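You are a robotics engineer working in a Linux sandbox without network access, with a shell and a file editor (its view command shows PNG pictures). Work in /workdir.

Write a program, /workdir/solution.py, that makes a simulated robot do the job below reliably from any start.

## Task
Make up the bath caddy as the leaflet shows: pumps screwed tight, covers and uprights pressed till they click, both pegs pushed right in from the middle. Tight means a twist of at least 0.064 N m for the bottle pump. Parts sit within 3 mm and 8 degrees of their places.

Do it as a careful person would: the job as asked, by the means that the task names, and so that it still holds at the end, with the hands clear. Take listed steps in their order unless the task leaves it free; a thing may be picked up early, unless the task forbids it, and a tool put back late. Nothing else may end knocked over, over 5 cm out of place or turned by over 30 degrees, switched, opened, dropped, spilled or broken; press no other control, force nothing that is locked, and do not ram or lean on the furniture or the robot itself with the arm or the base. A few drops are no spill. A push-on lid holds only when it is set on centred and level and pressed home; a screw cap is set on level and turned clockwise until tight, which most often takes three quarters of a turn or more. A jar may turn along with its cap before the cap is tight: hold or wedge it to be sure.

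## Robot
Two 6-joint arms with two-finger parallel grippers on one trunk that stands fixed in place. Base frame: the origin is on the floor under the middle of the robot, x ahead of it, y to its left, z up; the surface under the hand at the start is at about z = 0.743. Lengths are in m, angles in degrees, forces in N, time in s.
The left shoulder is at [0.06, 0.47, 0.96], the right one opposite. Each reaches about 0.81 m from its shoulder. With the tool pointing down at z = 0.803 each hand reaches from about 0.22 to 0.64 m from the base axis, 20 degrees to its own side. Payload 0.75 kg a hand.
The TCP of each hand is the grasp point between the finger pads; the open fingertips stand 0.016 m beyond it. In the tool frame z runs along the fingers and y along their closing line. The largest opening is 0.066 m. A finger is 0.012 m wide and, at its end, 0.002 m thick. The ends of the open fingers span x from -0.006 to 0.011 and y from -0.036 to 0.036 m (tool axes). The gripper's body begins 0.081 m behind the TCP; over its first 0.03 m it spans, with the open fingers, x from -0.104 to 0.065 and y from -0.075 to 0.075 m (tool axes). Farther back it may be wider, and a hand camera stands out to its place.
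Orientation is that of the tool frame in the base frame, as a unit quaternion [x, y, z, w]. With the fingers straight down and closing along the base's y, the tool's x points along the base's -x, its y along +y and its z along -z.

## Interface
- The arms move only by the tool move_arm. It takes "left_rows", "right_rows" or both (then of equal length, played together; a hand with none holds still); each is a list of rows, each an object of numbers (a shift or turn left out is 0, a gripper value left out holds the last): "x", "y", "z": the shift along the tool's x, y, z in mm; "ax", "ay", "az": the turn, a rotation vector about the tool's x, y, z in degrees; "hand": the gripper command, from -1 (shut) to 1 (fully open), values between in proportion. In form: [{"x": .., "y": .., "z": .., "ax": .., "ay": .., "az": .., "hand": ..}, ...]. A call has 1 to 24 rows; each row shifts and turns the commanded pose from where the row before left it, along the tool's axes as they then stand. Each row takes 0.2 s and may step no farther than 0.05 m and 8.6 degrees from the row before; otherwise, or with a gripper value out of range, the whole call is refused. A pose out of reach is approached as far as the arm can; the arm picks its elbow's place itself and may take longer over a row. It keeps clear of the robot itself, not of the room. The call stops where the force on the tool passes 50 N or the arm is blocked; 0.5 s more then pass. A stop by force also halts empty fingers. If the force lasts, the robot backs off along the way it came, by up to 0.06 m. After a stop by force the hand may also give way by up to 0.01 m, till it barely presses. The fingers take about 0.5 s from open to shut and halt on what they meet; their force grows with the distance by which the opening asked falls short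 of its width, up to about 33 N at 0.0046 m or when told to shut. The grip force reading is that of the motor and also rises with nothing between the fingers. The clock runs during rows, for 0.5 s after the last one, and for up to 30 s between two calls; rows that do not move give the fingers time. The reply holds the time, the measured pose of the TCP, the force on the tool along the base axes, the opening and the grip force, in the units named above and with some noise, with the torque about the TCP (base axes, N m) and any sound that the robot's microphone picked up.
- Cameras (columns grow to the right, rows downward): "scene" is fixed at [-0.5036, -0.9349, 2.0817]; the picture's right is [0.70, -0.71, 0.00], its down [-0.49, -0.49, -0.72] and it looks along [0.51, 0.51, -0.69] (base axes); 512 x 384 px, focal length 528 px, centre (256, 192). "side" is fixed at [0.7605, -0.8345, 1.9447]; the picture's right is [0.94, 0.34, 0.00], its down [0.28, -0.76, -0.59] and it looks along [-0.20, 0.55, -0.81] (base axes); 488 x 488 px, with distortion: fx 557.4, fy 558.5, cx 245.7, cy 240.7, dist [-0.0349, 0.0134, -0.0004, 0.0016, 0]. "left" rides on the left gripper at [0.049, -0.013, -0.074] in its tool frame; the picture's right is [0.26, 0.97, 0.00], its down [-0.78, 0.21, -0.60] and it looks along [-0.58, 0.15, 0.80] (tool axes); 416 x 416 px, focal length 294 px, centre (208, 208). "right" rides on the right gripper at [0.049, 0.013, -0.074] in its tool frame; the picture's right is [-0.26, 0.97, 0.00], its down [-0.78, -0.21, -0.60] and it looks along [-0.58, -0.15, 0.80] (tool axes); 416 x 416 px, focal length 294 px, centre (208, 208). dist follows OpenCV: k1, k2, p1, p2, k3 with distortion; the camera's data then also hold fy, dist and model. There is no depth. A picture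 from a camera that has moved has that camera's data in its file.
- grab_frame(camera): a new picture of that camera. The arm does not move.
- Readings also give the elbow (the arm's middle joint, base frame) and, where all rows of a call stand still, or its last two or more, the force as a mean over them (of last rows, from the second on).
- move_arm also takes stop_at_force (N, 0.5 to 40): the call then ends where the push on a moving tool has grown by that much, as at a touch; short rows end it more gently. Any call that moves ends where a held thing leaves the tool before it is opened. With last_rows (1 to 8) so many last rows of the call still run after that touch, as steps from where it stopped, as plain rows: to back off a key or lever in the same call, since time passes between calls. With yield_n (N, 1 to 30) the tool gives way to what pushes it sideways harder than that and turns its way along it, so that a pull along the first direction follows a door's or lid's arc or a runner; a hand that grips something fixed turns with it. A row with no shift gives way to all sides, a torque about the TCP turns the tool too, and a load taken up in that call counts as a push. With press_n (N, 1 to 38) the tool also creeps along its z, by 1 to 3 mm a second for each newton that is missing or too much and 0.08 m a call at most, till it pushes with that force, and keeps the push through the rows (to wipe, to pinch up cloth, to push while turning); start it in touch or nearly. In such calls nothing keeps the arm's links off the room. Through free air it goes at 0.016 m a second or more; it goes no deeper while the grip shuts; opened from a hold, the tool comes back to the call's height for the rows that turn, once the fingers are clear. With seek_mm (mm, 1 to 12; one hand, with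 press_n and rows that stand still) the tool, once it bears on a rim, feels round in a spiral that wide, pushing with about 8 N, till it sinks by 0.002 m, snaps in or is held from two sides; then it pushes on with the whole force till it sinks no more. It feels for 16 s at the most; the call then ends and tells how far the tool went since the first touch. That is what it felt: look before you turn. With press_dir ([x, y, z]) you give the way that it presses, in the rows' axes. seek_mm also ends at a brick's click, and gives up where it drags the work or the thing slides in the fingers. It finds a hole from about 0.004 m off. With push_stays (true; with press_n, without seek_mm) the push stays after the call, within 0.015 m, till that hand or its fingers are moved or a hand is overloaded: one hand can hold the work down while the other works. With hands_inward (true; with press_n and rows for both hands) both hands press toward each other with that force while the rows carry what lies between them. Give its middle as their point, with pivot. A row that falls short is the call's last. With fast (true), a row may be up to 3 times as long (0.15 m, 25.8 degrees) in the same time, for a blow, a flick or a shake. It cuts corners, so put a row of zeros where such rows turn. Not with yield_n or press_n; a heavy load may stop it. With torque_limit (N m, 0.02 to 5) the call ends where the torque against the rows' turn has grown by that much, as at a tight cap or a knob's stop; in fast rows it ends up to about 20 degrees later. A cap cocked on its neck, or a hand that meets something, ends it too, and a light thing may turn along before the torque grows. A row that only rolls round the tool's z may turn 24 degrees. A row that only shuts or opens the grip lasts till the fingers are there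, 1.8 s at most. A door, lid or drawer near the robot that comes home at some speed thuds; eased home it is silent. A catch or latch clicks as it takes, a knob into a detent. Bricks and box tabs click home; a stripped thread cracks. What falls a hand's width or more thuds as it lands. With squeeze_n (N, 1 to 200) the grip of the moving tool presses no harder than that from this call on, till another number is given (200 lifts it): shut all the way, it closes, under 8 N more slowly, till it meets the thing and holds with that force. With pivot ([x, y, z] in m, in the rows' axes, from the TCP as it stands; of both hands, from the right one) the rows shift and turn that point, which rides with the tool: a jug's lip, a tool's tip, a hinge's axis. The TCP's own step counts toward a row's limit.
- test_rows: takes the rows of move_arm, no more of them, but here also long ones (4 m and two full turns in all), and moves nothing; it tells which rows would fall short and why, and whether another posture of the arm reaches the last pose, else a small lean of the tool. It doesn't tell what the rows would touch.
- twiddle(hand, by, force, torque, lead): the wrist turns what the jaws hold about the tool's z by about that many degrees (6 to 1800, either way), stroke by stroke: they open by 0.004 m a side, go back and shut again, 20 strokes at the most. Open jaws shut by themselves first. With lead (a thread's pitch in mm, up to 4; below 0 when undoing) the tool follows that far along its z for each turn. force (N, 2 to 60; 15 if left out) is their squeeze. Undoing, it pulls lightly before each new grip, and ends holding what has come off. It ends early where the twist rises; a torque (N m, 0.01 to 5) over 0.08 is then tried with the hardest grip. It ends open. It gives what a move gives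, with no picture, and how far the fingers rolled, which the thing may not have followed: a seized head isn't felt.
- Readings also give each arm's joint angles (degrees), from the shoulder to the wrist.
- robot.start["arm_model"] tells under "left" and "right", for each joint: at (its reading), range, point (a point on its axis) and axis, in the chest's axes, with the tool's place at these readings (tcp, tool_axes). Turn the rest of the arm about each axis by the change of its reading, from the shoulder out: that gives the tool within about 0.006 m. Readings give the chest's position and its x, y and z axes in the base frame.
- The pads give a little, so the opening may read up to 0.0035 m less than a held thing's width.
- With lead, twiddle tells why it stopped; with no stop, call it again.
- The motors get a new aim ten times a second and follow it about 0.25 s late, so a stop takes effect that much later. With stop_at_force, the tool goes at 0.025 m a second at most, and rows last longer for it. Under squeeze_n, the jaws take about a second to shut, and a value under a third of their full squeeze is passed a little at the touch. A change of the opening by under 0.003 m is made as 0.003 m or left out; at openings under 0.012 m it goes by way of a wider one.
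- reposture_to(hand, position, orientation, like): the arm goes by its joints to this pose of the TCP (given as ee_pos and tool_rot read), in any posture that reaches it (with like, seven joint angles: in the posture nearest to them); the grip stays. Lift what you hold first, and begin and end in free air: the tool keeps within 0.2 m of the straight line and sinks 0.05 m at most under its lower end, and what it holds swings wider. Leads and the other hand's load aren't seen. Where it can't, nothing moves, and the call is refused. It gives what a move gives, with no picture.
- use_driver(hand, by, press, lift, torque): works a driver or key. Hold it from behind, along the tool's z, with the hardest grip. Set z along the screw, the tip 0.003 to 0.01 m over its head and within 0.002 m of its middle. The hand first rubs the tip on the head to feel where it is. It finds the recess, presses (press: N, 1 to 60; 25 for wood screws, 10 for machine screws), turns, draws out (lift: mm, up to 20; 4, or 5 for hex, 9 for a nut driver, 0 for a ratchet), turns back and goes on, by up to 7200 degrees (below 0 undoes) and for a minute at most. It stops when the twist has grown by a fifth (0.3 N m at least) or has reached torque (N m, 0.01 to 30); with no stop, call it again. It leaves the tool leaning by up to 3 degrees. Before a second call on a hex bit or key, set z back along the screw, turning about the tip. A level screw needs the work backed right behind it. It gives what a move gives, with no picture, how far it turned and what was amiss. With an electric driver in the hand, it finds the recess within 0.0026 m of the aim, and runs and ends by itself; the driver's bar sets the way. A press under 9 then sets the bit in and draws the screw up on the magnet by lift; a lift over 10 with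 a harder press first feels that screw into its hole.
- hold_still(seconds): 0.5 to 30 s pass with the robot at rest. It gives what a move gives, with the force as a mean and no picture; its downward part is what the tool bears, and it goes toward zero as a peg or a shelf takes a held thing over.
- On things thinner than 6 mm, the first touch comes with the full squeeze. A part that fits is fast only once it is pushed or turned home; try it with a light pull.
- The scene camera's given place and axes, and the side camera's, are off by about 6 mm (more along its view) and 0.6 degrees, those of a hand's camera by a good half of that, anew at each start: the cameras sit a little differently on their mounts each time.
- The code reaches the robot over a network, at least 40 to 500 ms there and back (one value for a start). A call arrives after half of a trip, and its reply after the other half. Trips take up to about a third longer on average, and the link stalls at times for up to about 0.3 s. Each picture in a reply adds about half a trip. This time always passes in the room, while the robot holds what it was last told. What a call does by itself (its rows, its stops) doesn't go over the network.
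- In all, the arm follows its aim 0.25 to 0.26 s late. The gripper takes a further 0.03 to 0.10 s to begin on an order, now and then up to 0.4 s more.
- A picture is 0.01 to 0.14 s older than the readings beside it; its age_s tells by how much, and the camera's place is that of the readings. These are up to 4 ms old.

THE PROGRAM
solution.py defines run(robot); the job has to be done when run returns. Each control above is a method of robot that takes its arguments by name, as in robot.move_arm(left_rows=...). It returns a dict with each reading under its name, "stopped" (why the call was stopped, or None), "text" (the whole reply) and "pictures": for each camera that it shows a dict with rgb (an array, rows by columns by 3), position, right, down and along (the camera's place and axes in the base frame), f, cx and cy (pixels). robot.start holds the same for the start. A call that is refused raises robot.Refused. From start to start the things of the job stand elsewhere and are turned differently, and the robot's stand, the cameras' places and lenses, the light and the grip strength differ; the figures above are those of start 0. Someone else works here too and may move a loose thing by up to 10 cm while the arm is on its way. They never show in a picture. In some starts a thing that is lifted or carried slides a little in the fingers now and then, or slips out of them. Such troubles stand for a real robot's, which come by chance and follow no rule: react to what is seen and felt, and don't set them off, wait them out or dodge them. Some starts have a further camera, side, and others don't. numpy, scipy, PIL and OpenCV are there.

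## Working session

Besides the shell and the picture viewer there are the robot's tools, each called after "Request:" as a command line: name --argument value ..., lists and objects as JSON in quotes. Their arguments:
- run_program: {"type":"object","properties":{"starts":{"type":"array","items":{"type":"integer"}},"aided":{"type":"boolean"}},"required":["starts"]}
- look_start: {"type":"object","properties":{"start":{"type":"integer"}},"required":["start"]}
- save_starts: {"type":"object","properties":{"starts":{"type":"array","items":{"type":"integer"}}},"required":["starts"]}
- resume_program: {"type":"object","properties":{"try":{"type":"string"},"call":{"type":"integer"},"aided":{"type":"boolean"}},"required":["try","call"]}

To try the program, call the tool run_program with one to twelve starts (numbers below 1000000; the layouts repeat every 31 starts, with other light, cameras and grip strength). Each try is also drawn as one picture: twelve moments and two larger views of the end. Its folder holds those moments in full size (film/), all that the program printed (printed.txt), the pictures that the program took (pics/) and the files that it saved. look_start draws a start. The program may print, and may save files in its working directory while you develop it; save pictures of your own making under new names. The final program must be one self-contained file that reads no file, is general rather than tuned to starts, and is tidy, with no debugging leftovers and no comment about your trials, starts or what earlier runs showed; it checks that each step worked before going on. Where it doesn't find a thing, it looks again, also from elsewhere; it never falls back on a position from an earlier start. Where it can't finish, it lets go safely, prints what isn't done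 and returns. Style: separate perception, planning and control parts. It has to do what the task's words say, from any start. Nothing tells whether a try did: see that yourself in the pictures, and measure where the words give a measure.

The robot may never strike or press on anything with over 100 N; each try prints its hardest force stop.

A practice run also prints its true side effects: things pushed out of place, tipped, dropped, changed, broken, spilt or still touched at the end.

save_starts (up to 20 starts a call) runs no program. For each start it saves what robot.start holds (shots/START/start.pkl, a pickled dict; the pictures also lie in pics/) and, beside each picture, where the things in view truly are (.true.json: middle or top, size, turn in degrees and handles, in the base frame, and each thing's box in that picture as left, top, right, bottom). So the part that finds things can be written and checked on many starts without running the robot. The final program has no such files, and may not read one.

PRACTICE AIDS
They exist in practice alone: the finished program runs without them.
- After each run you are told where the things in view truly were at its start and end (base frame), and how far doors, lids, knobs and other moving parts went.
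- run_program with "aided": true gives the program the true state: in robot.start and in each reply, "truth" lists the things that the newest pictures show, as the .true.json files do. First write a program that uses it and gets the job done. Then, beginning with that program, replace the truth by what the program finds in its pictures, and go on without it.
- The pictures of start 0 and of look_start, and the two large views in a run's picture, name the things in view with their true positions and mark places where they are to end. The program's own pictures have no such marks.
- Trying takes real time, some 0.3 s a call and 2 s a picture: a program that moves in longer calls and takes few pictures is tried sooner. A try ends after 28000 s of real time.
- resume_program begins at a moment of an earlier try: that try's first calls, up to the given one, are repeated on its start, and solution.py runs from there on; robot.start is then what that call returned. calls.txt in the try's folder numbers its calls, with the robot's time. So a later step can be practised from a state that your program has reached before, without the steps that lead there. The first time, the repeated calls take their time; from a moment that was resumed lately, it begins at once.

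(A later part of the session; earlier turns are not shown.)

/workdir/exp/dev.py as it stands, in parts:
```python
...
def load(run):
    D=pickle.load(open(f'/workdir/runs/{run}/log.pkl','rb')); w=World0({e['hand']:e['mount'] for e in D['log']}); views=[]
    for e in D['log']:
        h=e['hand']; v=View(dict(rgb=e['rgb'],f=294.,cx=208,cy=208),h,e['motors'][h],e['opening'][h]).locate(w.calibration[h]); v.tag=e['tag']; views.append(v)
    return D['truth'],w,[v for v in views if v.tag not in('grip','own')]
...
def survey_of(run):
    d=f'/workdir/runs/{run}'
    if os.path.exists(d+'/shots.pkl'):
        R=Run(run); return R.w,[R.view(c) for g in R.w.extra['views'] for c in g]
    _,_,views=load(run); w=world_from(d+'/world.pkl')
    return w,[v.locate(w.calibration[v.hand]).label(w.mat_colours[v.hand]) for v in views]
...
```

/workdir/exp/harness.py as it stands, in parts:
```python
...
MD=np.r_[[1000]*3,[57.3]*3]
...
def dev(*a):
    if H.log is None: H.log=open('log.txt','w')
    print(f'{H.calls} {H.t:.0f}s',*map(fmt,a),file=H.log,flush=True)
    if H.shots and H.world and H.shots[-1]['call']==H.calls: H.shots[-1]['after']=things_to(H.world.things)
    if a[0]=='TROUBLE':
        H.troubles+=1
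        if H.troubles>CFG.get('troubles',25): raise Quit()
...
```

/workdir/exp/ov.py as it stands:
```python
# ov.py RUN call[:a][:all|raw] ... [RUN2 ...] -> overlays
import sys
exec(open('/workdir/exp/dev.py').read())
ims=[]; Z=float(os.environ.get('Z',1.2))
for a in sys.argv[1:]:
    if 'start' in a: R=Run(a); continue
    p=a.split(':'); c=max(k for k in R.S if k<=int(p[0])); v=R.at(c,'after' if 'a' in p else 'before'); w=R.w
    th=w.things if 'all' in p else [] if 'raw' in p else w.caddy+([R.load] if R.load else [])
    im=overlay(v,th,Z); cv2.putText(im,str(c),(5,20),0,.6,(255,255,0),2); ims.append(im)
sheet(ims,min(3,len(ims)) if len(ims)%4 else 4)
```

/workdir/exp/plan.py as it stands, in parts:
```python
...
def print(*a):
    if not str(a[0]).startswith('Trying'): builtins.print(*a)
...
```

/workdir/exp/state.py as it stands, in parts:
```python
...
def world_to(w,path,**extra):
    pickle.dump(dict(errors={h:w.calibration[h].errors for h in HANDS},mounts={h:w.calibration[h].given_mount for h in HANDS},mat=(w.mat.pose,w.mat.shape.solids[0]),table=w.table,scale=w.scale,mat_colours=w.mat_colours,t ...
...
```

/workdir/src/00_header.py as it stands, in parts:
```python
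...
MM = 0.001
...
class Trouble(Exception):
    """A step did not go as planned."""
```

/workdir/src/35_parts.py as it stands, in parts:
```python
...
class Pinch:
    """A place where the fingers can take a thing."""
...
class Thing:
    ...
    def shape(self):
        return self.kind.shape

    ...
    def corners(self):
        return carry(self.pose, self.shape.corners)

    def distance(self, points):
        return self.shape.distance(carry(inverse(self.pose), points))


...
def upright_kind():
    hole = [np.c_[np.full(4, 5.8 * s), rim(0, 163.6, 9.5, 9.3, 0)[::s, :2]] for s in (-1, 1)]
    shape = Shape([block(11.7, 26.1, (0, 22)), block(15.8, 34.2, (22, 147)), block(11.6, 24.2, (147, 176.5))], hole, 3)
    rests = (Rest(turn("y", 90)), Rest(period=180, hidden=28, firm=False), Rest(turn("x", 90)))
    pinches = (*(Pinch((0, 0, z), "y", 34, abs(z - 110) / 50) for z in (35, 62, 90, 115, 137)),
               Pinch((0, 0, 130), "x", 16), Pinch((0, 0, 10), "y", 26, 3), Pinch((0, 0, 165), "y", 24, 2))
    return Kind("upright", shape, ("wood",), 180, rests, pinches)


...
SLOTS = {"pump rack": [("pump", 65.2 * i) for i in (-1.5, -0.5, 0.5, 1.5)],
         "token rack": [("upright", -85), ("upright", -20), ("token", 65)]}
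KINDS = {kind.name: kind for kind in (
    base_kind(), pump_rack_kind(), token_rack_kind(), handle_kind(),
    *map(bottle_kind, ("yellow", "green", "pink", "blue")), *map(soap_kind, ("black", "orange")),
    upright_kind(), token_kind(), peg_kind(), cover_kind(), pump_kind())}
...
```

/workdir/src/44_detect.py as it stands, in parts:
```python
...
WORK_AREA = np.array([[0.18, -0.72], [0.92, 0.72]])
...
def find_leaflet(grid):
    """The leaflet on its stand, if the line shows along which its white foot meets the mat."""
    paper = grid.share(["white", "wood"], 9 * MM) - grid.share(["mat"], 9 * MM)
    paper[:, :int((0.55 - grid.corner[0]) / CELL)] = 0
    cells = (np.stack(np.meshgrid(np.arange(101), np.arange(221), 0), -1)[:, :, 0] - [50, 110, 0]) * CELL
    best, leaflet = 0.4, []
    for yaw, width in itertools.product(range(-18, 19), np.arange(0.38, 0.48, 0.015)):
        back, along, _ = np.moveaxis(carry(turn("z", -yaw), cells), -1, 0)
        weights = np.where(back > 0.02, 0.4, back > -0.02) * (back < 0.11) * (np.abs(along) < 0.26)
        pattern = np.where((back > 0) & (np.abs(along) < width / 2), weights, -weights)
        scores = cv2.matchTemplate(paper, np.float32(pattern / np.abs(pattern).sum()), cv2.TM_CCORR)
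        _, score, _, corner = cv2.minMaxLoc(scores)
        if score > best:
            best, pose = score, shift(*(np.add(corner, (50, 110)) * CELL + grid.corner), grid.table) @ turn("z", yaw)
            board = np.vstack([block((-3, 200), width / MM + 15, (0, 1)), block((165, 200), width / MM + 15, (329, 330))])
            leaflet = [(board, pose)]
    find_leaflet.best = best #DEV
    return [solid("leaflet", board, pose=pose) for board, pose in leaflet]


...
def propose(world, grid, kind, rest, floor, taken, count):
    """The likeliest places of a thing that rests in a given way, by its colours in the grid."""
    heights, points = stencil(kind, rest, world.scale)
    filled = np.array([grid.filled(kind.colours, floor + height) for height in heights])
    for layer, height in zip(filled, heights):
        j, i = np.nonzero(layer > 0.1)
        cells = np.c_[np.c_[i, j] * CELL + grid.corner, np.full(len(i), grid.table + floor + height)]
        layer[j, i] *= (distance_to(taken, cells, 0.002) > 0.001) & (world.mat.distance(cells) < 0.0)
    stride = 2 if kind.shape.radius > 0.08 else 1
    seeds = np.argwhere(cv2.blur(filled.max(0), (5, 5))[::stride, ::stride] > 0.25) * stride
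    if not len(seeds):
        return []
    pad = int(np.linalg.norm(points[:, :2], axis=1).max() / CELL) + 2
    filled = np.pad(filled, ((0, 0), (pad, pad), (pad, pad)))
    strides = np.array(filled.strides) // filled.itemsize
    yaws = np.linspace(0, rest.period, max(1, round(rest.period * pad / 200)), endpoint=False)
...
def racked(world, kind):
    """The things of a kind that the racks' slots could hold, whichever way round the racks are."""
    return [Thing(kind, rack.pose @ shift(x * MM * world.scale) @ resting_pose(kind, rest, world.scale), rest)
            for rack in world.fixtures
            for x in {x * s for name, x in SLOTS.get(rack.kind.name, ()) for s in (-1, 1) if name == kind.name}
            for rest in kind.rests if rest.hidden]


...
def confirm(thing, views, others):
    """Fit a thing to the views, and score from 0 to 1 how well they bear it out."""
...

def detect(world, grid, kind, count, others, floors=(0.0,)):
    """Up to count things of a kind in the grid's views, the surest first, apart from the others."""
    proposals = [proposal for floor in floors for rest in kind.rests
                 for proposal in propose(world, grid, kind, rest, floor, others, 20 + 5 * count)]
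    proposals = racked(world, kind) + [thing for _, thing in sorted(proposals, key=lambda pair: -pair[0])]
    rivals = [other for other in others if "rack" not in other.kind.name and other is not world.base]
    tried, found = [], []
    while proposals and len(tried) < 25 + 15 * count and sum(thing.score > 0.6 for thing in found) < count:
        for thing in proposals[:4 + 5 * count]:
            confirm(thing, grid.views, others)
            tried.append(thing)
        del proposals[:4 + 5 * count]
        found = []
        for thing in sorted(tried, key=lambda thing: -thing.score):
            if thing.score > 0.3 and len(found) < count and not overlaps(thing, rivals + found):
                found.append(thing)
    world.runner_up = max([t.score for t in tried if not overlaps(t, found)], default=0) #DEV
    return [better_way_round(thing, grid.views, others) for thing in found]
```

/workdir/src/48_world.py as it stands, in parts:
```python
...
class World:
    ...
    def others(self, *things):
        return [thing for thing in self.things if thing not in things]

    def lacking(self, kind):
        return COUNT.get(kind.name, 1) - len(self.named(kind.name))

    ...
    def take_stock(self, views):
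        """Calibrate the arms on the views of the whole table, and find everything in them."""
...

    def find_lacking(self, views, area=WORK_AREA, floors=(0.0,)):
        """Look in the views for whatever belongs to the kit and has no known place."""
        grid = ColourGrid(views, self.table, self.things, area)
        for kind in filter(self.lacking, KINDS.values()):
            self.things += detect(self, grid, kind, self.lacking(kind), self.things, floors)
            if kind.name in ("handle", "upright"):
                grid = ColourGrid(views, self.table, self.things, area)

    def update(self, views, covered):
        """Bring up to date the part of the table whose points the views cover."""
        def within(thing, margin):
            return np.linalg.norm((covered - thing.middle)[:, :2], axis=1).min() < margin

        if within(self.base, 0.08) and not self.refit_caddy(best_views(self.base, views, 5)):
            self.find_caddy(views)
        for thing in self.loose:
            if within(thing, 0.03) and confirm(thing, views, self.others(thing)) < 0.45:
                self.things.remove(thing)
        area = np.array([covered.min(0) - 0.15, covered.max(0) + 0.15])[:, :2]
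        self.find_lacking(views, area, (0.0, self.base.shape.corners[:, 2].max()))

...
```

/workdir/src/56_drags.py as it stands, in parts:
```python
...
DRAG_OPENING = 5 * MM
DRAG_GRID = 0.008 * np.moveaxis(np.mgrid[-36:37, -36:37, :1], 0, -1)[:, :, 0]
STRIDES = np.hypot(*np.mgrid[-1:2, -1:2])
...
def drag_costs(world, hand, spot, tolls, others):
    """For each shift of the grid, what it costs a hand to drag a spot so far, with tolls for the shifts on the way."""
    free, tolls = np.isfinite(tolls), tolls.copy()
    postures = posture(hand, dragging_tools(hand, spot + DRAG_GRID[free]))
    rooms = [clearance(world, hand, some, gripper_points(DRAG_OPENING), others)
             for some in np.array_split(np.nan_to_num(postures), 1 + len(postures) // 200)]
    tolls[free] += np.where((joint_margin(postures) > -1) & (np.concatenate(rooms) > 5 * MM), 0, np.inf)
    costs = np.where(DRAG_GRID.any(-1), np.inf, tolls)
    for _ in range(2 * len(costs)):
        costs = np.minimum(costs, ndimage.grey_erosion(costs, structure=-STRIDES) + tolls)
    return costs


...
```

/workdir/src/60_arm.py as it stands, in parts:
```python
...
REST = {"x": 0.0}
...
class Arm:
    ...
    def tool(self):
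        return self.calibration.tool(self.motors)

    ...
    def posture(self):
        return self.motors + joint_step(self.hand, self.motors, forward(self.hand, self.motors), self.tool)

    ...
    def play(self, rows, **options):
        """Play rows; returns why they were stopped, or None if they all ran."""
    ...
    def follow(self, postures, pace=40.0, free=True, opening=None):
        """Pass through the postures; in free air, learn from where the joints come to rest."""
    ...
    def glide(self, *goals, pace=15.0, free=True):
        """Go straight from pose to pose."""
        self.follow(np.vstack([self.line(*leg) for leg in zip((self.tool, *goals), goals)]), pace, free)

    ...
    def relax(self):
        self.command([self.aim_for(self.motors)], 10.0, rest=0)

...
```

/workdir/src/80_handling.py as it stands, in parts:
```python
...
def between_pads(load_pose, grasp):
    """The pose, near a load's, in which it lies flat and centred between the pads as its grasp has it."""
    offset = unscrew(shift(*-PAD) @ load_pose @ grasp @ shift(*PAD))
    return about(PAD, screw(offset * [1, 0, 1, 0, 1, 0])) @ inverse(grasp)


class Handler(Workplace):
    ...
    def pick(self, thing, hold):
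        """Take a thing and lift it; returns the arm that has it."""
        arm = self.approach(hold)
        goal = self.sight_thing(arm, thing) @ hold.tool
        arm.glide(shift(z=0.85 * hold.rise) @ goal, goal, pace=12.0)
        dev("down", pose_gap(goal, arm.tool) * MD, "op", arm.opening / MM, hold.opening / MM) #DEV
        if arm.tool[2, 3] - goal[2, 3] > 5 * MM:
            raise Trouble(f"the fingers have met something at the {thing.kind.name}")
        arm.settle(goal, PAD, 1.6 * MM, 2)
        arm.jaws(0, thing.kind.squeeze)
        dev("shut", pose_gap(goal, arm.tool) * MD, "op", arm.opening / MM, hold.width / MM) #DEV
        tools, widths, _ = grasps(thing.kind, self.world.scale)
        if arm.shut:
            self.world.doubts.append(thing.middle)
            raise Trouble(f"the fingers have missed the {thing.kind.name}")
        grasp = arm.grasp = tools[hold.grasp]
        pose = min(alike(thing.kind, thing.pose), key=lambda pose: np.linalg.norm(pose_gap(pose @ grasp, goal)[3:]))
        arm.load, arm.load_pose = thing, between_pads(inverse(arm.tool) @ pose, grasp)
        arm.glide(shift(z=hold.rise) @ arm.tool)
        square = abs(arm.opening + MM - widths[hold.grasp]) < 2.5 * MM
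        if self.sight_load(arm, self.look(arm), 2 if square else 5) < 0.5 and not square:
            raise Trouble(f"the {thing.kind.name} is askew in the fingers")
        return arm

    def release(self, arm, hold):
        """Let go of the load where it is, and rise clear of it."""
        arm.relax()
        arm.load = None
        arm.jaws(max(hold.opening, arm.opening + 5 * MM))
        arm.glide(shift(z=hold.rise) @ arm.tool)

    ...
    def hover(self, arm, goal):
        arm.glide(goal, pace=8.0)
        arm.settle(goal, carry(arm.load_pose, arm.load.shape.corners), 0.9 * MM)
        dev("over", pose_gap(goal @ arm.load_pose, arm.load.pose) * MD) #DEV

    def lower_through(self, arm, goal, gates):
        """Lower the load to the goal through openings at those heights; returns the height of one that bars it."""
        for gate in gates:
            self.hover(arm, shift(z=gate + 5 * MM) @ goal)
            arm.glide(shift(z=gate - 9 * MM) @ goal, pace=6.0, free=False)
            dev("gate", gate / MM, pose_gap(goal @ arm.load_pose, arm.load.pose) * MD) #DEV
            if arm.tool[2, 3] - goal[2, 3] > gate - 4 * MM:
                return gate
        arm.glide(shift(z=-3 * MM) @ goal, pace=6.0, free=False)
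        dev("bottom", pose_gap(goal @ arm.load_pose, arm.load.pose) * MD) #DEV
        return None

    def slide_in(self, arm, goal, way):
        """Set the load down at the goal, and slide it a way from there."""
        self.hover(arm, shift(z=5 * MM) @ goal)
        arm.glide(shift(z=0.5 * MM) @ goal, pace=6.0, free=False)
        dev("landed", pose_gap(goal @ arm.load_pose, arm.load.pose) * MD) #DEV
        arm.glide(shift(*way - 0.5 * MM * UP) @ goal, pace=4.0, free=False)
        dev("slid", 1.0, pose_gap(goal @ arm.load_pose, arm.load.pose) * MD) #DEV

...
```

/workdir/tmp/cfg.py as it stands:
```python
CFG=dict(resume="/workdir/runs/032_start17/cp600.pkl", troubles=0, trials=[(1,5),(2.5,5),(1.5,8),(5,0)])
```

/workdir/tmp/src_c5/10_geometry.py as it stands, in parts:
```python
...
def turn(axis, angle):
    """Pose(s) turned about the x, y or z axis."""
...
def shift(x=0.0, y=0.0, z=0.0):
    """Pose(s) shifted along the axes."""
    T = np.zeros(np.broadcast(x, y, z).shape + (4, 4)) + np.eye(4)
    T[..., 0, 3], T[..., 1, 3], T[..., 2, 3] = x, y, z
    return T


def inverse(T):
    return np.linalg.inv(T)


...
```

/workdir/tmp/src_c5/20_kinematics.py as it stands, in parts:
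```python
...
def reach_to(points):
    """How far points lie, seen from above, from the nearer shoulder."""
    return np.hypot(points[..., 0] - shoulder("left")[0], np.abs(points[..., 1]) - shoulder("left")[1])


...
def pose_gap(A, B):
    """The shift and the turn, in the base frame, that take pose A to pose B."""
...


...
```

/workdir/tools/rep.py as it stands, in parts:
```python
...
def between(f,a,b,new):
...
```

```bash
cd /workdir && sed -n 1,40p src/30_shapes.py && tools/ed <<'E'
f='src/80_handling.py'
between(f,'    def lower_through(','    def slide_in(','''    def sinks_past(self, arm, goal, gate):
        arm.glide(shift(z=gate - 10 * MM) @ goal, pace=6.0, free=False)
        dev("gate", gate / MM, pose_gap(goal @ arm.load_pose, arm.load.pose) * MD) #DEV
        return arm.tool[2, 3] - goal[2, 3] < gate - 5 * MM

    def rubs_in(self, arm, goal, gate):
        """Rub the load lightly round on the rim that bars it; returns whether it has dropped in."""
        if CFG.get('seek'): #DEV
            arm.relax(); arm.play([REST]*8,press_n=5,seek_mm=5,press_dir=(-arm.tool[2,:3]).tolist()); return arm.tool[2, 3] - goal[2, 3] < gate - 5 * MM #DEV
        height = arm.tool[2, 3] - goal[2, 3] - 2.5 * MM
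        spiral = (turn("z", np.linspace(0, 900, 31)) @ shift(np.linspace(2, 5.5, 31) * MM, 0, height))[:, :3, 3]
        arm.follow(posture(arm.hand, shift(*spiral.T) @ goal), pace=4.0, free=False)
        dev("rubbed") #DEV
        return self.sinks_past(arm, goal, gate)

    def lower_through(self, arm, goal, gates):
        """Lower the load to the goal through openings at those heights; returns the height of one that bars it."""
        for gate in gates:
            if gate == gates[-1] and CFG.get('off'): a = self.world.rng.uniform(0, 6.3); goal = shift(CFG['off'] * np.cos(a), CFG['off'] * np.sin(a)) @ goal #DEV
            self.hover(arm, shift(z=gate + 5 * MM) @ goal)
            if not (self.sinks_past(arm, goal, gate) or (gate == gates[-1] and self.rubs_in(arm, goal, gate))):
                return gate
        arm.glide(shift(z=-3 * MM) @ goal, pace=6.0, free=False)
        dev("bottom", pose_gap(goal @ arm.load_pose, arm.load.pose) * MD) #DEV
        return None

''')
rep(f,'''        arm.load, arm.load_pose = thing, between_pads(inverse(arm.tool) @ pose, grasp)
        arm.glide(shift(z=hold.rise) @ arm.tool)
''','''        arm.load, arm.load_pose = thing, between_pads(inverse(arm.tool) @ pose, grasp)
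        self.lift(arm, hold)
''','''    def release(self, arm, hold):''','''    def lift(self, arm, hold):
        """Lift the load, but let go of it if a light pull does not move it."""
        thing, start = arm.load, arm.tool
        arm.glide(shift(z=0.02) @ start, free=False)
        dev("lift", pose_gap(start, arm.tool) * MD) #DEV
        if arm.tool[2, 3] - start[2, 3] < 7 * MM:
            self.release(arm, hold)
            self.world.doubts.append(thing.middle)
            raise Trouble(f"the {thing.kind.name} does not come up")
        arm.glide(shift(z=hold.rise) @ start)

    def release(self, arm, hold):''')
f='src/44_detect.py'
rep(f,'''np.where(back > 0.02, 0.4, back > -0.02) * (back < 0.11) * (np.abs(along) < 0.26)''','''np.where(back > 0.02, 0.6 * (np.abs(along) < 0.14), np.abs(along) < 0.26) * (back > -0.02) * (back < 0.11)''',
'''(world.mat.distance(cells) < 0.0)''','''(world.mat.distance(cells) < 0) & (reach_to(cells) < 0.83)''',
'''    rivals = [other for other in others if "rack" not in other.kind.name and other is not world.base]
''','''    rivals = [other for other in others if other is not world.base and kind.name not in dict(SLOTS.get(other.kind.name, ()))]
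''','''def detect(world, grid, kind, count, others, floors=(0.0,)):
    """Up to count things of a kind in the grid's views, the surest first, apart from the others."""
''','''def detect(world, grid, kind, count, others, floors, hints):
    """Up to count things of a kind in the grid's views, apart from the others; the hints are tried first."""
''','''    proposals = racked(world, kind) + [''','''    proposals = hints + racked(world, kind) + [''')
f='src/48_world.py'
rep(f,'''area=WORK_AREA, floors=(0.0,)):''','''area=WORK_AREA, floors=(0.0,), doubted=()):''','''            self.things += detect(self, grid, kind, self.lacking(kind), self.things, floors)
''','''            hints = [thing for thing in doubted if thing.kind is kind]
            self.things += detect(self, grid, kind, self.lacking(kind), self.things, floors, hints)
''','''        for thing in self.loose:
            if within(thing, 0.03) and confirm(thing, views, self.others(thing)) < 0.45:
                self.things.remove(thing)
''','''        doubted = [thing for thing in self.loose if within(thing, 0.03) and confirm(thing, views, self.others(thing)) < 0.55]
        self.things = self.others(*doubted)
''','''(0.0, self.base.shape.corners[:, 2].max()))''','''(0.0, self.base.shape.corners[:, 2].max()), doubted)''')
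rep('src/35_parts.py','''               Pinch((0, 0, 130), "x", 16), Pinch(''','''               *(Pinch((0, 0, z), "x", 16, (130 - z) / 50) for z in (35, 65, 100, 130)),
               Pinch(''')
rep('src/56_drags.py','np.mgrid[-36:37, -36:37, :1]','np.mgrid[-33:13, -60:61, :1]','range(2 * len(costs))','range(sum(costs.shape))','[1:200]','[1:300]')
E
tools/dev.sh 'dict(resume="/workdir/runs/032_start19/cp112.pkl", troubles=6, off=.002)'; grep "=====" runs/032_start19/log.txt | cut -c1-50
```

```text
# ======================================================================================================
# Solid models
# ======================================================================================================

def block(x, y, z):
    """Corners of a box; each side is a (from, to) pair or a length about zero."""
    spans = [side if np.ndim(side) else (-side / 2, side / 2) for side in (x, y, z)]
    return np.array(list(itertools.product(*spans)), float)


def circle(diameter, z, sides=24):
    angle = np.arange(sides) * 2 * np.pi / sides
    return np.c_[np.cos(angle) * diameter / 2, np.sin(angle) * diameter / 2, np.full(sides, float(z))]


def drum(diameter, bottom, top, sides=24):
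    return np.vstack([circle(diameter, bottom, sides), circle(diameter, top, sides)])


def rim(x, y, length, width, z):
    """A level rectangle, as a closed outline."""
    return np.array([[x + i * length / 2, y + j * width / 2, z] for i, j in ((-1, -1), (1, -1), (1, 1), (-1, 1))])


def skin(solids, pitch):
    """Points all over the faces of convex solids, about pitch apart and with the corners among them."""
    points = list(solids)
    for corners in solids:
        for a, b, c in corners[ConvexHull(corners).simplices]:
            n = 1 + int(2 * np.linalg.norm([a - b, b - c, c - a], axis=1).max() / pitch)
            points.append([a + (b - a) * i / n + (c - a) * j / n for i in range(n + 1) for j in range(n + 1 - i)])
    points, kept = np.vstack(points), []
    while len(points):
        kept.append(points[0])
        points = points[np.linalg.norm(points - points[0], axis=1) > 0.8 * pitch]
    return np.array(kept) * MM


class Shape:
    """A union of convex solids, with the edges that a camera sees on it and points all over its skin.
112 182s ===== survey cpu 50 real 210
112 182s ===== token cpu 53 real 213
132 246s ===== front black soap cpu 54 real 257
161 305s ===== back orange soap cpu 57 real 314
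191 367s ===== back left blue bottle cpu 59 real 3
209 400s ===== back right pink bottle cpu 60 real 
238 457s ===== front left green bottle cpu 63 real
259 499s ===== front right yellow bottle cpu 64 re
278 532s ===== back left pump cpu 66 real 511
366 705s ===== back right pump cpu 73 real 692
442 851s ===== front left pump cpu 77 real 848
516 994s ===== front right pump cpu 82 real 997
589 1133s ===== back left cover cpu 86 real 1144
647 1249s ===== back right cover cpu 93 real 1251
691 1337s ===== front left cover cpu 99 real 1341
761 1474s ===== front right cover cpu 107 real 145
832 1615s ===== left upright cpu 115 real 1584
863 1672s ===== right upright cpu 118 real 1638
1383 2629s ===== right upright cpu 190 real 2284
```

```bash
cd /workdir && export OMP_NUM_THREADS=1 && cat > exp/redet.py <<'E'
# redo the detection on stored surveys; writes runs/<run>/world.pkl anew when asked with +
exec(open('/workdir/exp/dev.py').read())
for r in sys.argv[1:]:
    save=r.endswith('+'); r=r.rstrip('+'); w,views=survey_of(r); old=w.things; w.things=[w.base]; w.doubts=[]; t0=time.time()
    w.take_stock(views)
    moved=[t.kind.name for t in w.things if min([np.linalg.norm(o.middle-t.middle) for o in old if o.kind.name==t.kind.name],default=1)>(.012 if t.kind.name=='leaflet' else .004)]
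    print(r,' '.join(f'{t.kind.name[:3]}{t.score*100:.0f}' for t in w.things if t.score<.66),'lack',[k for k in KINDS if w.lacking(KINDS[k])],'moved',moved,'%.0fs'%(time.time()-t0))
    if save: world_to(w,f'/workdir/runs/{r}/world.pkl',**w.extra)
E
python exp/redet.py 032_start18+ 028_start16 032_start17 > tmp/o0 2>&1 & python exp/redet.py 032_start22+ 032_start19 028_start14 > tmp/o1 2>&1; wait; cat tmp/o0 tmp/o1;  ls -d runs/032_* | xargs -n1 basename | xargs -P2 -n1 python exp/plan.py
```

```text
032_start18 lea0 gre61 blu59 cov59 lack [] moved ['leaflet', 'token rack', 'upright', 'upright', 'token'] 31s
Traceback (most recent call last):
  File "/workdir/exp/redet.py", line 8, in <module>
    if save: world_to(w,f'/workdir/runs/{r}/world.pkl',**w.extra)
             ~~~~~~~~^^^^^^^^^^^^^^^^^^^^^^^^^^^^^^^^^^^^^^^^^^^^
  File "<string>", line 6, in world_to
TypeError: dict() got multiple values for keyword argument 'errors'
032_start22 lea0 gre65 blu53 pum50 lack [] moved ['leaflet', 'token rack', 'upright', 'upright', 'token', 'pump'] 33s
Traceback (most recent call last):
  File "/workdir/exp/redet.py", line 8, in <module>
    if save: world_to(w,f'/workdir/runs/{r}/world.pkl',**w.extra)
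             ~~~~~~~~^^^^^^^^^^^^^^^^^^^^^^^^^^^^^^^^^^^^^^^^^^^^
  File "<string>", line 6, in world_to
TypeError: dict() got multiple values for keyword argument 'errors'
032_start17: sur [handle]R0 [base]L45 tok:R14 soa:R0 soa:L45(2/9):L15 bot:L15 bot:L30 bot:L0 bot:L15 pum:L16 pum:L29 pum:L16 pum STUCK cov:L0 cov:L30 cov:L0 cov:L15 upr:R30 upr DRAG(upright 56):R30 han:R15 peg:R0:R30 peg:R0 t17
032_start18: sur [base]L0 tok STUCK(0.52,0.42,0.77) soa:R30 soa:L0 bot:L0 bot:L15 bot:L15 bot:L30 pum:L33 pum:L8 pum:L12(3/11):L31 pum:L20(5/13):L16 cov:L0 cov:L47 cov:L15 cov:L0 upr STUCK(0.75,-0.00,0.83) upr STUCK han:R0(1/10):L30 peg:R15:L15 peg:R15(2/9):L0/50 t25
032_start19: sur tok:R1 soa:R0 soa:R30 bot:L15 bot:R15 bot:L30 bot:L30 pum:L16 pum:L46 pum:L1 pum:L30 cov:L15 cov:R30 cov:L0 cov:L0:R30 upr:R45 upr STUCK(0.74,-0.36,0.76) han:R0 peg:R0 peg:R0 t27
032_start20: sur [base]R15 tok:R15 soa:R0 soa:R30 bot:L30 bot:L45(1/8):R30 bot:L15 bot:L45(1/7):R30 pum:L30 pum:R25(7/14):R46 pum:L1(3/11):L46 pum [cover]L0:L31(6/14):R16 cov:L30 cov:L0:R15 cov:L45 cov:L0:R30 upr:R15 upr:R0 han:R0 peg:R0 peg:R0 t34
032_start21: sur [orange soap]R0 [base]L15 tok:R15 soa:R31(5/8) soa:R15 bot:L0 bot:L30 bot:L30 bot:L45 pum:L0 pum:L44 pum:L29(2/9):L46 pum:L30(4/10):L46 cov:L15 cov:L30 cov:L33 cov:L47 upr DRAG(upright 28):R15(3/7) upr:R45 han:R0 peg:R15 peg:R15 t30
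032_start22: sur [base]L15 tok STUCK(0.86,-0.15,0.78) soa:R0 soa:R15 bot:L0 bot:L30 bot:L0 bot:L15 pum:L32 pum:L30(4/10):L46 pum:L31(6/13):L46 pum STUCK(0.92,-0.35,0.80) cov:L15 cov:L0:L45 cov:L0 cov:L45 upr DRAG(upright 22):L0 upr STUCK(0.86,-0.26,0.77) han:R0 peg:R15 peg:R0 t34
```

Request:
resume_program --try "032_start19" --call 112

```text
start 19: the program ran to its end; ended at 2258 s after 1038 calls; force stops 0; side effects: none; picture: runs/035_start19/film.png
truly, at the start (base frame, m): caddy base middle [0.336, -0.08, 0.758], turned -99.0 degrees; blue refill bottle middle [0.464, 0.401, 0.789], turned 4.0 degrees; pink refill bottle middle [0.557, -0.135, 0.789], turned -87.0 degrees; green refill bottle middle [0.679, 0.263, 0.789], turned 12.0 degrees; yellow refill bottle middle [0.6, 0.415, 0.789], turned 21.0 degrees; orange wrapped soap middle [0.545, -0.044, 0.774], turned 27.0 degrees; black wrapped soap middle [0.404, -0.575, 0.774], turned -177.0 degrees; wooden bath token middle [0.541, -0.458, 0.783], turned -93.0 degrees; caddy handle middle [0.287, -0.403, 0.749], turned -104.0 degrees; locking peg middle [0.4, -0.304, 0.752], turned -22.0 degrees; locking peg middle [0.476, -0.333, 0.752], turned -37.0 degrees; clear pump cover middle [0.379, 0.097, 0.77], turned -95.0 degrees; bottle pump middle [0.586, 0.206, 0.757], turned -162.0 degrees; clear pump cover middle [0.311, 0.114, 0.77], turned -57.0 degrees; bottle pump middle [0.475, 0.161, 0.8], turned -93.0 degrees; clear pump cover middle [0.304, 0.237, 0.763], turned -22.0 degrees
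truly, at the end (base frame, m): caddy base middle [0.324, -0.071, 0.758], turned -108.0 degrees; blue refill bottle middle [0.382, -0.022, 0.795], turned 72.0 degrees; pink refill bottle middle [0.342, -0.146, 0.795], turned 162.0 degrees; green refill bottle middle [0.308, 0.002, 0.795], turned -108.0 degrees; yellow refill bottle middle [0.266, -0.12, 0.795], turned -108.0 degrees; orange wrapped soap middle [0.362, -0.083, 0.781], turned 72.0 degrees; black wrapped soap middle [0.287, -0.06, 0.781], turned -108.0 degrees; wooden bath token middle [0.325, -0.071, 0.786], turned 72.0 degrees; caddy handle middle [0.287, -0.403, 0.749], turned -104.0 degrees; locking peg middle [0.4, -0.304, 0.752], turned -22.0 degrees; locking peg middle [0.476, -0.333, 0.752], turned -37.0 degrees; bottle pump middle [0.342, -0.146, 0.817], turned 133.0 degrees; clear pump cover middle [0.382, -0.022, 0.847], turned 91.0 degrees; bottle pump middle [0.382, -0.022, 0.817], turned 92.0 degrees; clear pump cover middle [0.342, -0.146, 0.847], turned 37.0 degrees; bottle pump middle [0.308, 0.002, 0.817], turned 41.0 degrees
done 14 of 20; troubles 7 cpu 144
```

```bash
cd /workdir && cat > tools/pecks <<'E'
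#!/bin/bash
# per insertion: r = rubbed, w = watched
for r in /workdir/runs/$1*; do awk -v n=$(basename $r) 'BEGIN{printf "%s",n} / MOVE /{printf " %s%s",substr($4,1,3),(/ via /?"~":":")} /DRAG/{printf " DRAG"} / rubbed/{printf "r"} / watch /{printf "w"} /sank and|feel/{printf "s"} /TROUBLE/{printf "!"} END{print ""}' $r/log.txt; done
E
tools/pecks 035; tools/brief 035_start19; grep " lift " runs/035_start19/log.txt | awk '{print $6}' | xargs
```

```text
035_start19 tok: bla:wr ora:w blu: pin:wr gre: yel:wr! yel:w! yel:r pum:wr pum:r pum:rwrw pum:r cov:rw cov: cov:! cov: cov~ cov:w!!!!
283 519s ===== front right yellow bottle cpu 18 real 378
283 519s MOVE yellow bottle left 2 final cost 0.15 0.86 at [588 418.9 788.6] tilt 15.0 q [-9 37 86 11 44 143]
317 597s TROUBLE the right arm has no clear way
343 645s MOVE yellow bottle left 2 final cost 0.87 1.58 at [364.2 185.6 788.6] tilt 15.0 q [-51 30 100 17 56 61]
363 690s TROUBLE the left arm does not reach
866 1712s ===== front left cover cpu 80 real 1613
866 1712s MOVE cover left 12 final cost 0.09 2.47 at [294.1 237 763] tilt 0.00 q [-44 22 124 -0 35 157]
877 1736s TROUBLE the hand does not get there
940 1847s ===== front right cover cpu 88 real 1728
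959 1888s MOVE cover left 7 final cost 0.68 2.99 at [413.2 414.8 763] tilt 45.0 q [14 40 105 -41 68 -32]
1000 1965s TROUBLE the cover is not where it was put
1017 2000s TROUBLE search
1084 2128s TROUBLE search
1150 2258s TROUBLE search
17.5 19.6 14.7 19.3 17.1 15 20 19.8 18.9 19.2 18.4 18.6 16.4 15.6 19.2 19.5 19.5 20 18.9
```

```bash
cd /workdir && export OMP_NUM_THREADS=1; tools/lg 035_start19 283 365 | cut -c1-130; echo ...; tools/lg 035_start19 940 1020; python exp/ov.py 035_start19 304:raw 347:raw 351:a 361:all 982:all 990:all 996:all 1008:all
```

```text
283 caddy 0.67 128 [0 0.5 0.1 0 0 0]
283 inspect 0.82 [1 0.4] [0.3 0.5 0.9]
283 ===== front right yellow bottle cpu 18 real 378
283 MOVE yellow bottle left 2 final cost 0.15 0.86 at [588 418.9 788.6] tilt 15.0 q [-9 37 86 11 44 143]
286 sight yellow bottle 0.90 [1.7 0.4]
287 down [-1 -1.3 -1.2 -0.1 0.2 0.4] op 65.8 66.0
289 shut [1.1 -0.9 -0.2 -0.2 -0.3 -0.3] op 42.8 43.8
290 lift [1.2 -0.5 20 -0.1 -0.1 0.1]
293 load 0.88 [0.5 0.2 1 0.1 0.2 -0.2] op 42.8
296 load 0.88 [-0.4 0.1 -0 0.2 -0.1 -0.2] op 42.8
296 unshown 48
305 caddy 0.71 347 [-0.9 0.1 0.6 0.1 0 -0.1]
305 watch 0.78 [-0.4 -1.8 0.6 0.2 0.1 0.5] foot [-0.1 2.1 -0.7 0.3 -0.1 -0.4]
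307 over [-0.3 -0.3 -0.1 0.1 -0 -0]
308 gate 22.9 [0.5 -1 20.2 -0.4 -0 -0]
310 rubbed
311 gate 22.9 [-0.5 -0.9 20.4 -0.5 -0.1 -0.2]
317 TROUBLE the right arm has no clear way
321 load 0.90 [0.2 0.7 -0.1 -0.3 0.3 -0.3] op 42.8
322 put [0.8 0 0 -0.1 -0.1 0.4]
343 MOVE yellow bottle left 2 final cost 0.87 1.58 at [364.2 185.6 788.6] tilt 15.0 q [-51 30 100 17 56 61]
346 sight yellow bottle 0.89 [1.3 0.6]
347 down [0.5 -0 -0.4 -0.3 -0.1 0.4] op 65.8 66.0
348 shut [0.5 -0 -0.4 -0.3 -0.1 0.4] op 43.1 43.8
349 lift [-0 -0.4 19.8 0.1 0.1 0]
352 load 0.89 [-0.4 0.2 1.1 0.1 0.3 0.1] op 43.1
355 load 0.75 [-0.7 -0.2 1.8 -0.2 0.4 -0.1] op 43.1
355 unshown 47
363 caddy 0.69 350 [-1.4 -0.3 -0.3 -0 0.2 -0.1]
363 watch 0.81 [0.9 -1.6 1.5 -0.1 3.8 1.4] foot [4.9 1.8 -1.1 0.3 -3.7 -1.4]
363 TROUBLE the left arm does not reach
...
940 caddy 0.77 179 [0.3 -0.3 -0.1 -0 -0.1 0.1]
940 host [0 0 -0]
940 inspect 0.85 [0.8 0.5] [-0.2 -0.4 -0.7]
940 ===== front right cover cpu 88 real 1728
940 MOVE cover left 13 via cost 0.11 6.27 at [323.8 382.9 763] tilt 0.00 q [-20 14 139 0 27 140]
945 sight cover 0.90 [1.2 0]
946 down [-0.6 0.9 -0.5 0.4 -0 0.4] op 66.1 63.8
947 shut [-2.8 1 -1.9 0.2 0.4 0.3] op 39.2 39.8
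948 lift [0.6 -1 20 -0.3 0 -0.2]
951 load 0.87 [1.8 0.5 0.6 0 0.6 0.4] op 39.2
954 load 0.83 [-0.4 -0.1 0.5 -0 0.9 -0] op 39.2
955 put [1 0.6 -1.4 0.2 0.2 0.3]
959 MOVE cover left 7 final cost 0.68 2.99 at [413.2 414.8 763] tilt 45.0 q [14 40 105 -41 68 -32]
961 sight cover 0.89 [5.4 0.3]
962 down [1.3 1.3 1 0 0 0.2] op 64.1 63.8
964 shut [1 -1.3 0.8 -0.1 -0.3 -0.2] op 38.4 39.8
965 lift [-0.3 -0.6 18.9 -0.1 -0.1 -0.1]
968 load 0.86 [-0.3 0.2 1 -0.1 -0.5 0.1] op 38.4
971 load 0.81 [-0.2 0 -0.1 -0 0.4 0] op 38.4
971 unshown 11
980 caddy 0.63 667 [0.2 -0.1 -0.5 -0.2 0 -0.1]
980 host [-0.2 0.7 -0]
980 watch 0.76 [-0.8 0.6 1 -0.2 -0.8 0.1] foot [2 -0.3 -0.1 -0.2 -0.8 0.1]
984 over [-0.6 -0.8 2 -0.3 -0.1 -0.2]
985 gate 44.8 [-0.5 -0.3 35.1 -0.1 0.1 0.1]
987 over [-0.3 0.2 -0.8 0.3 0.3 0.1]
988 gate 22.9 [-0.8 0.2 13.1 -0.1 -0 -0.1]
989 bottom [-0.6 -3.3 4.5 -1.1 0.1 0.1]
993 unshown 0
993 inspect False [0 0] [-0 0 6]
1000 caddy 0.53 412 [-0.4 0.1 -0.2 0.3 0 0.3]
1000 host [-1.1 -0.1 0]
1000 inspect more 0.20 [1.6 8.1] [-1.6 -3.8 7]
1000 TROUBLE the cover is not where it was put
1017 TROUBLE search
```

View /workdir/tmp/m.png

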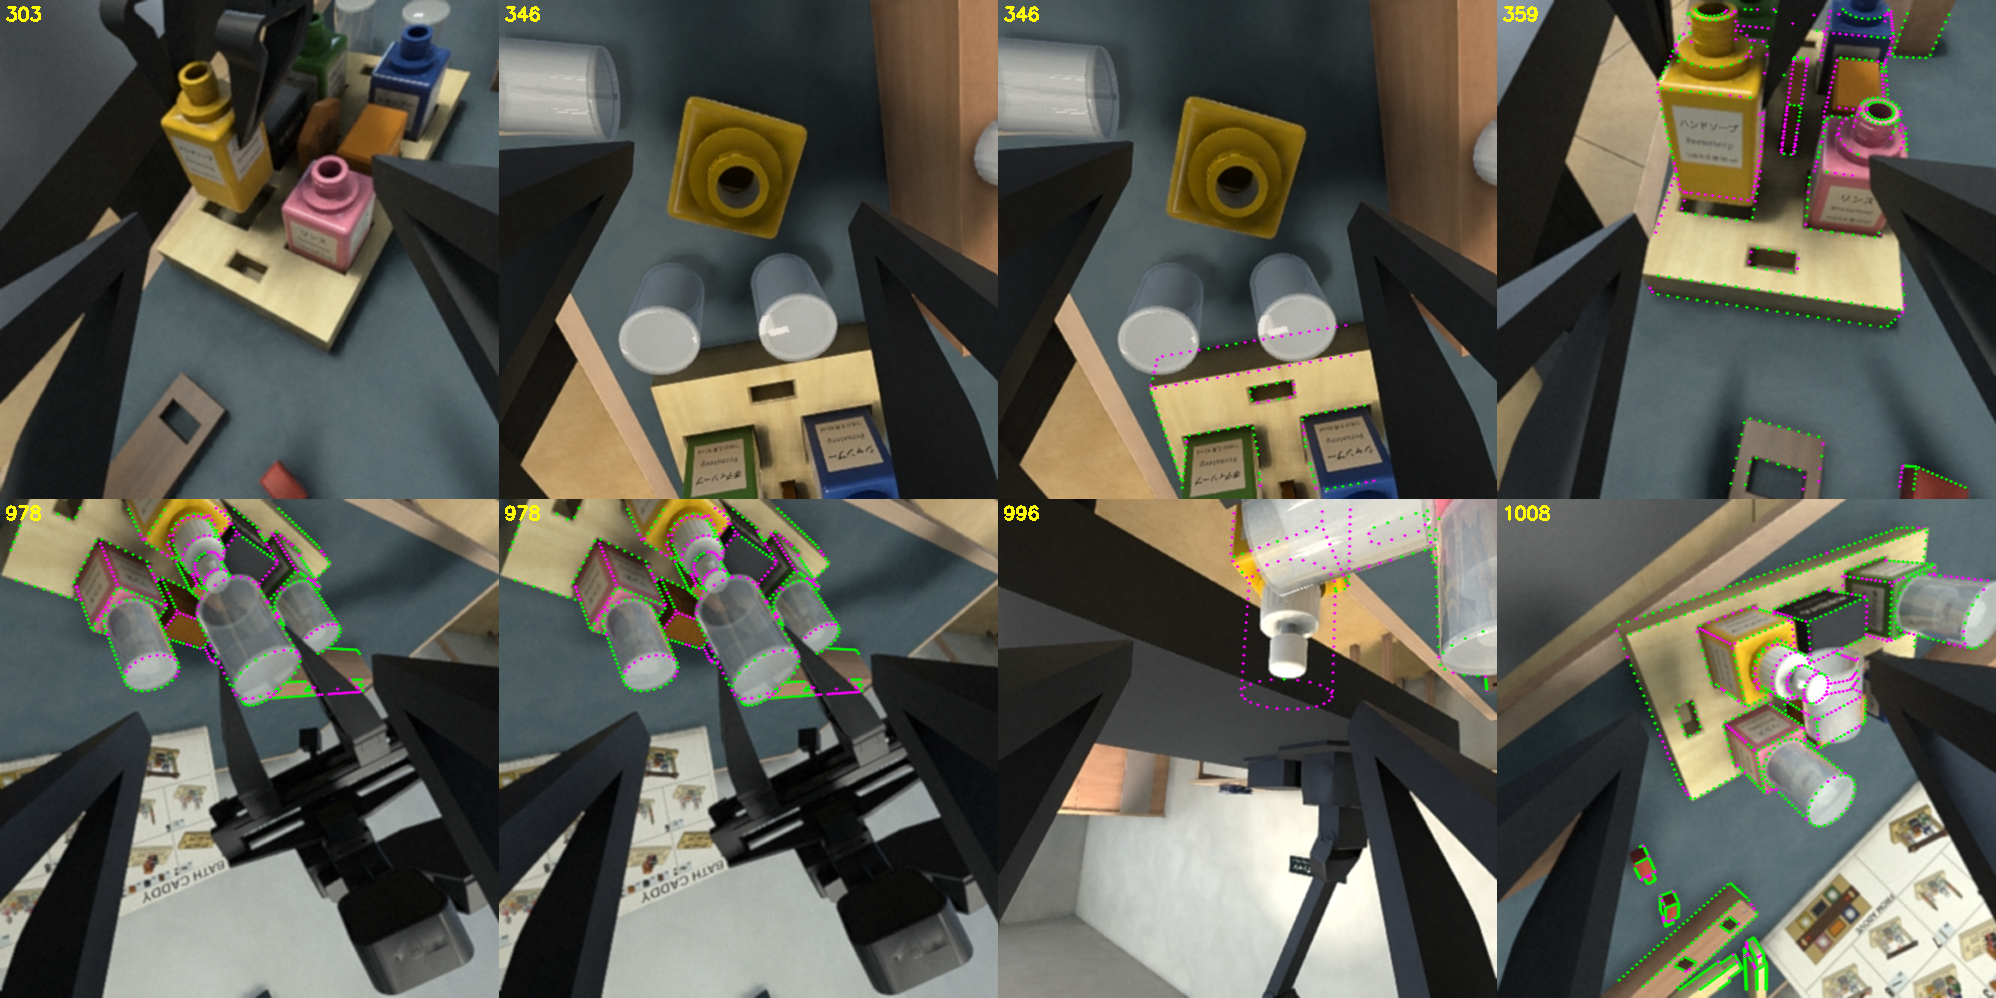

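```bash
cd /workdir && ls && wc -l src/*.py && cat tools/dev.sh tools/mk.sh tools/brief && ls runs | tail -20
```

```text
__pycache__
exp
old
pics
runs
shots
solution.py
src
start0
tmp
tools
    28 src/00_header.py
    86 src/10_geometry.py
   185 src/20_kinematics.py
   111 src/30_shapes.py
   208 src/35_parts.py
   245 src/40_views.py
   112 src/42_calibrate.py
   235 src/44_detect.py
   184 src/48_world.py
   128 src/50_paths.py
   320 src/54_grasps.py
    78 src/56_drags.py
   185 src/60_arm.py
   111 src/70_hands.py
   335 src/80_handling.py
   184 src/90_task.py
  2735 total
#!/bin/bash
# usage: dev.sh 'dict(resume=..., stop=[...], troubles=..)' [extra file]
cd /workdir; echo "CFG=${1:-dict()}" > tmp/cfg.py; tools/mk.sh src/*.py exp/state.py tmp/cfg.py exp/harness.py $2
#!/bin/bash
# usage: mk.sh files... -> solution.py
cd /workdir; python3 - "$@" <<'PY'
import sys
open('solution.py','w').write('\n\n'.join(open(f).read().strip('\n')+'\n' for f in sys.argv[1:]))
PY
python3 -m py_compile solution.py
#!/bin/bash
# brief RUN : only troubles with the MOVE and header before them
awk '/=====/{h=$0;hp=0;next} /MOVE/{m=$0;mp=0;next} /TROUBLE|>>|Trace|Error|stuck|Not done|not done/{ if ($0 ~ /torque grew|heard: snap/) next; if(!hp){print h;hp=1}; if(!mp&&m!=""){print m;mp=1}; print}' /workdir/runs/$1/log.txt | cut -c1-170
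026_start0
027_start0
028_start11
028_start12
028_start13
028_start14
028_start15
028_start16
029_start16
030_start14
031_start15
032_start17
032_start18
032_start19
032_start20
032_start21
032_start22
033_start17
034_start17
035_start19
```

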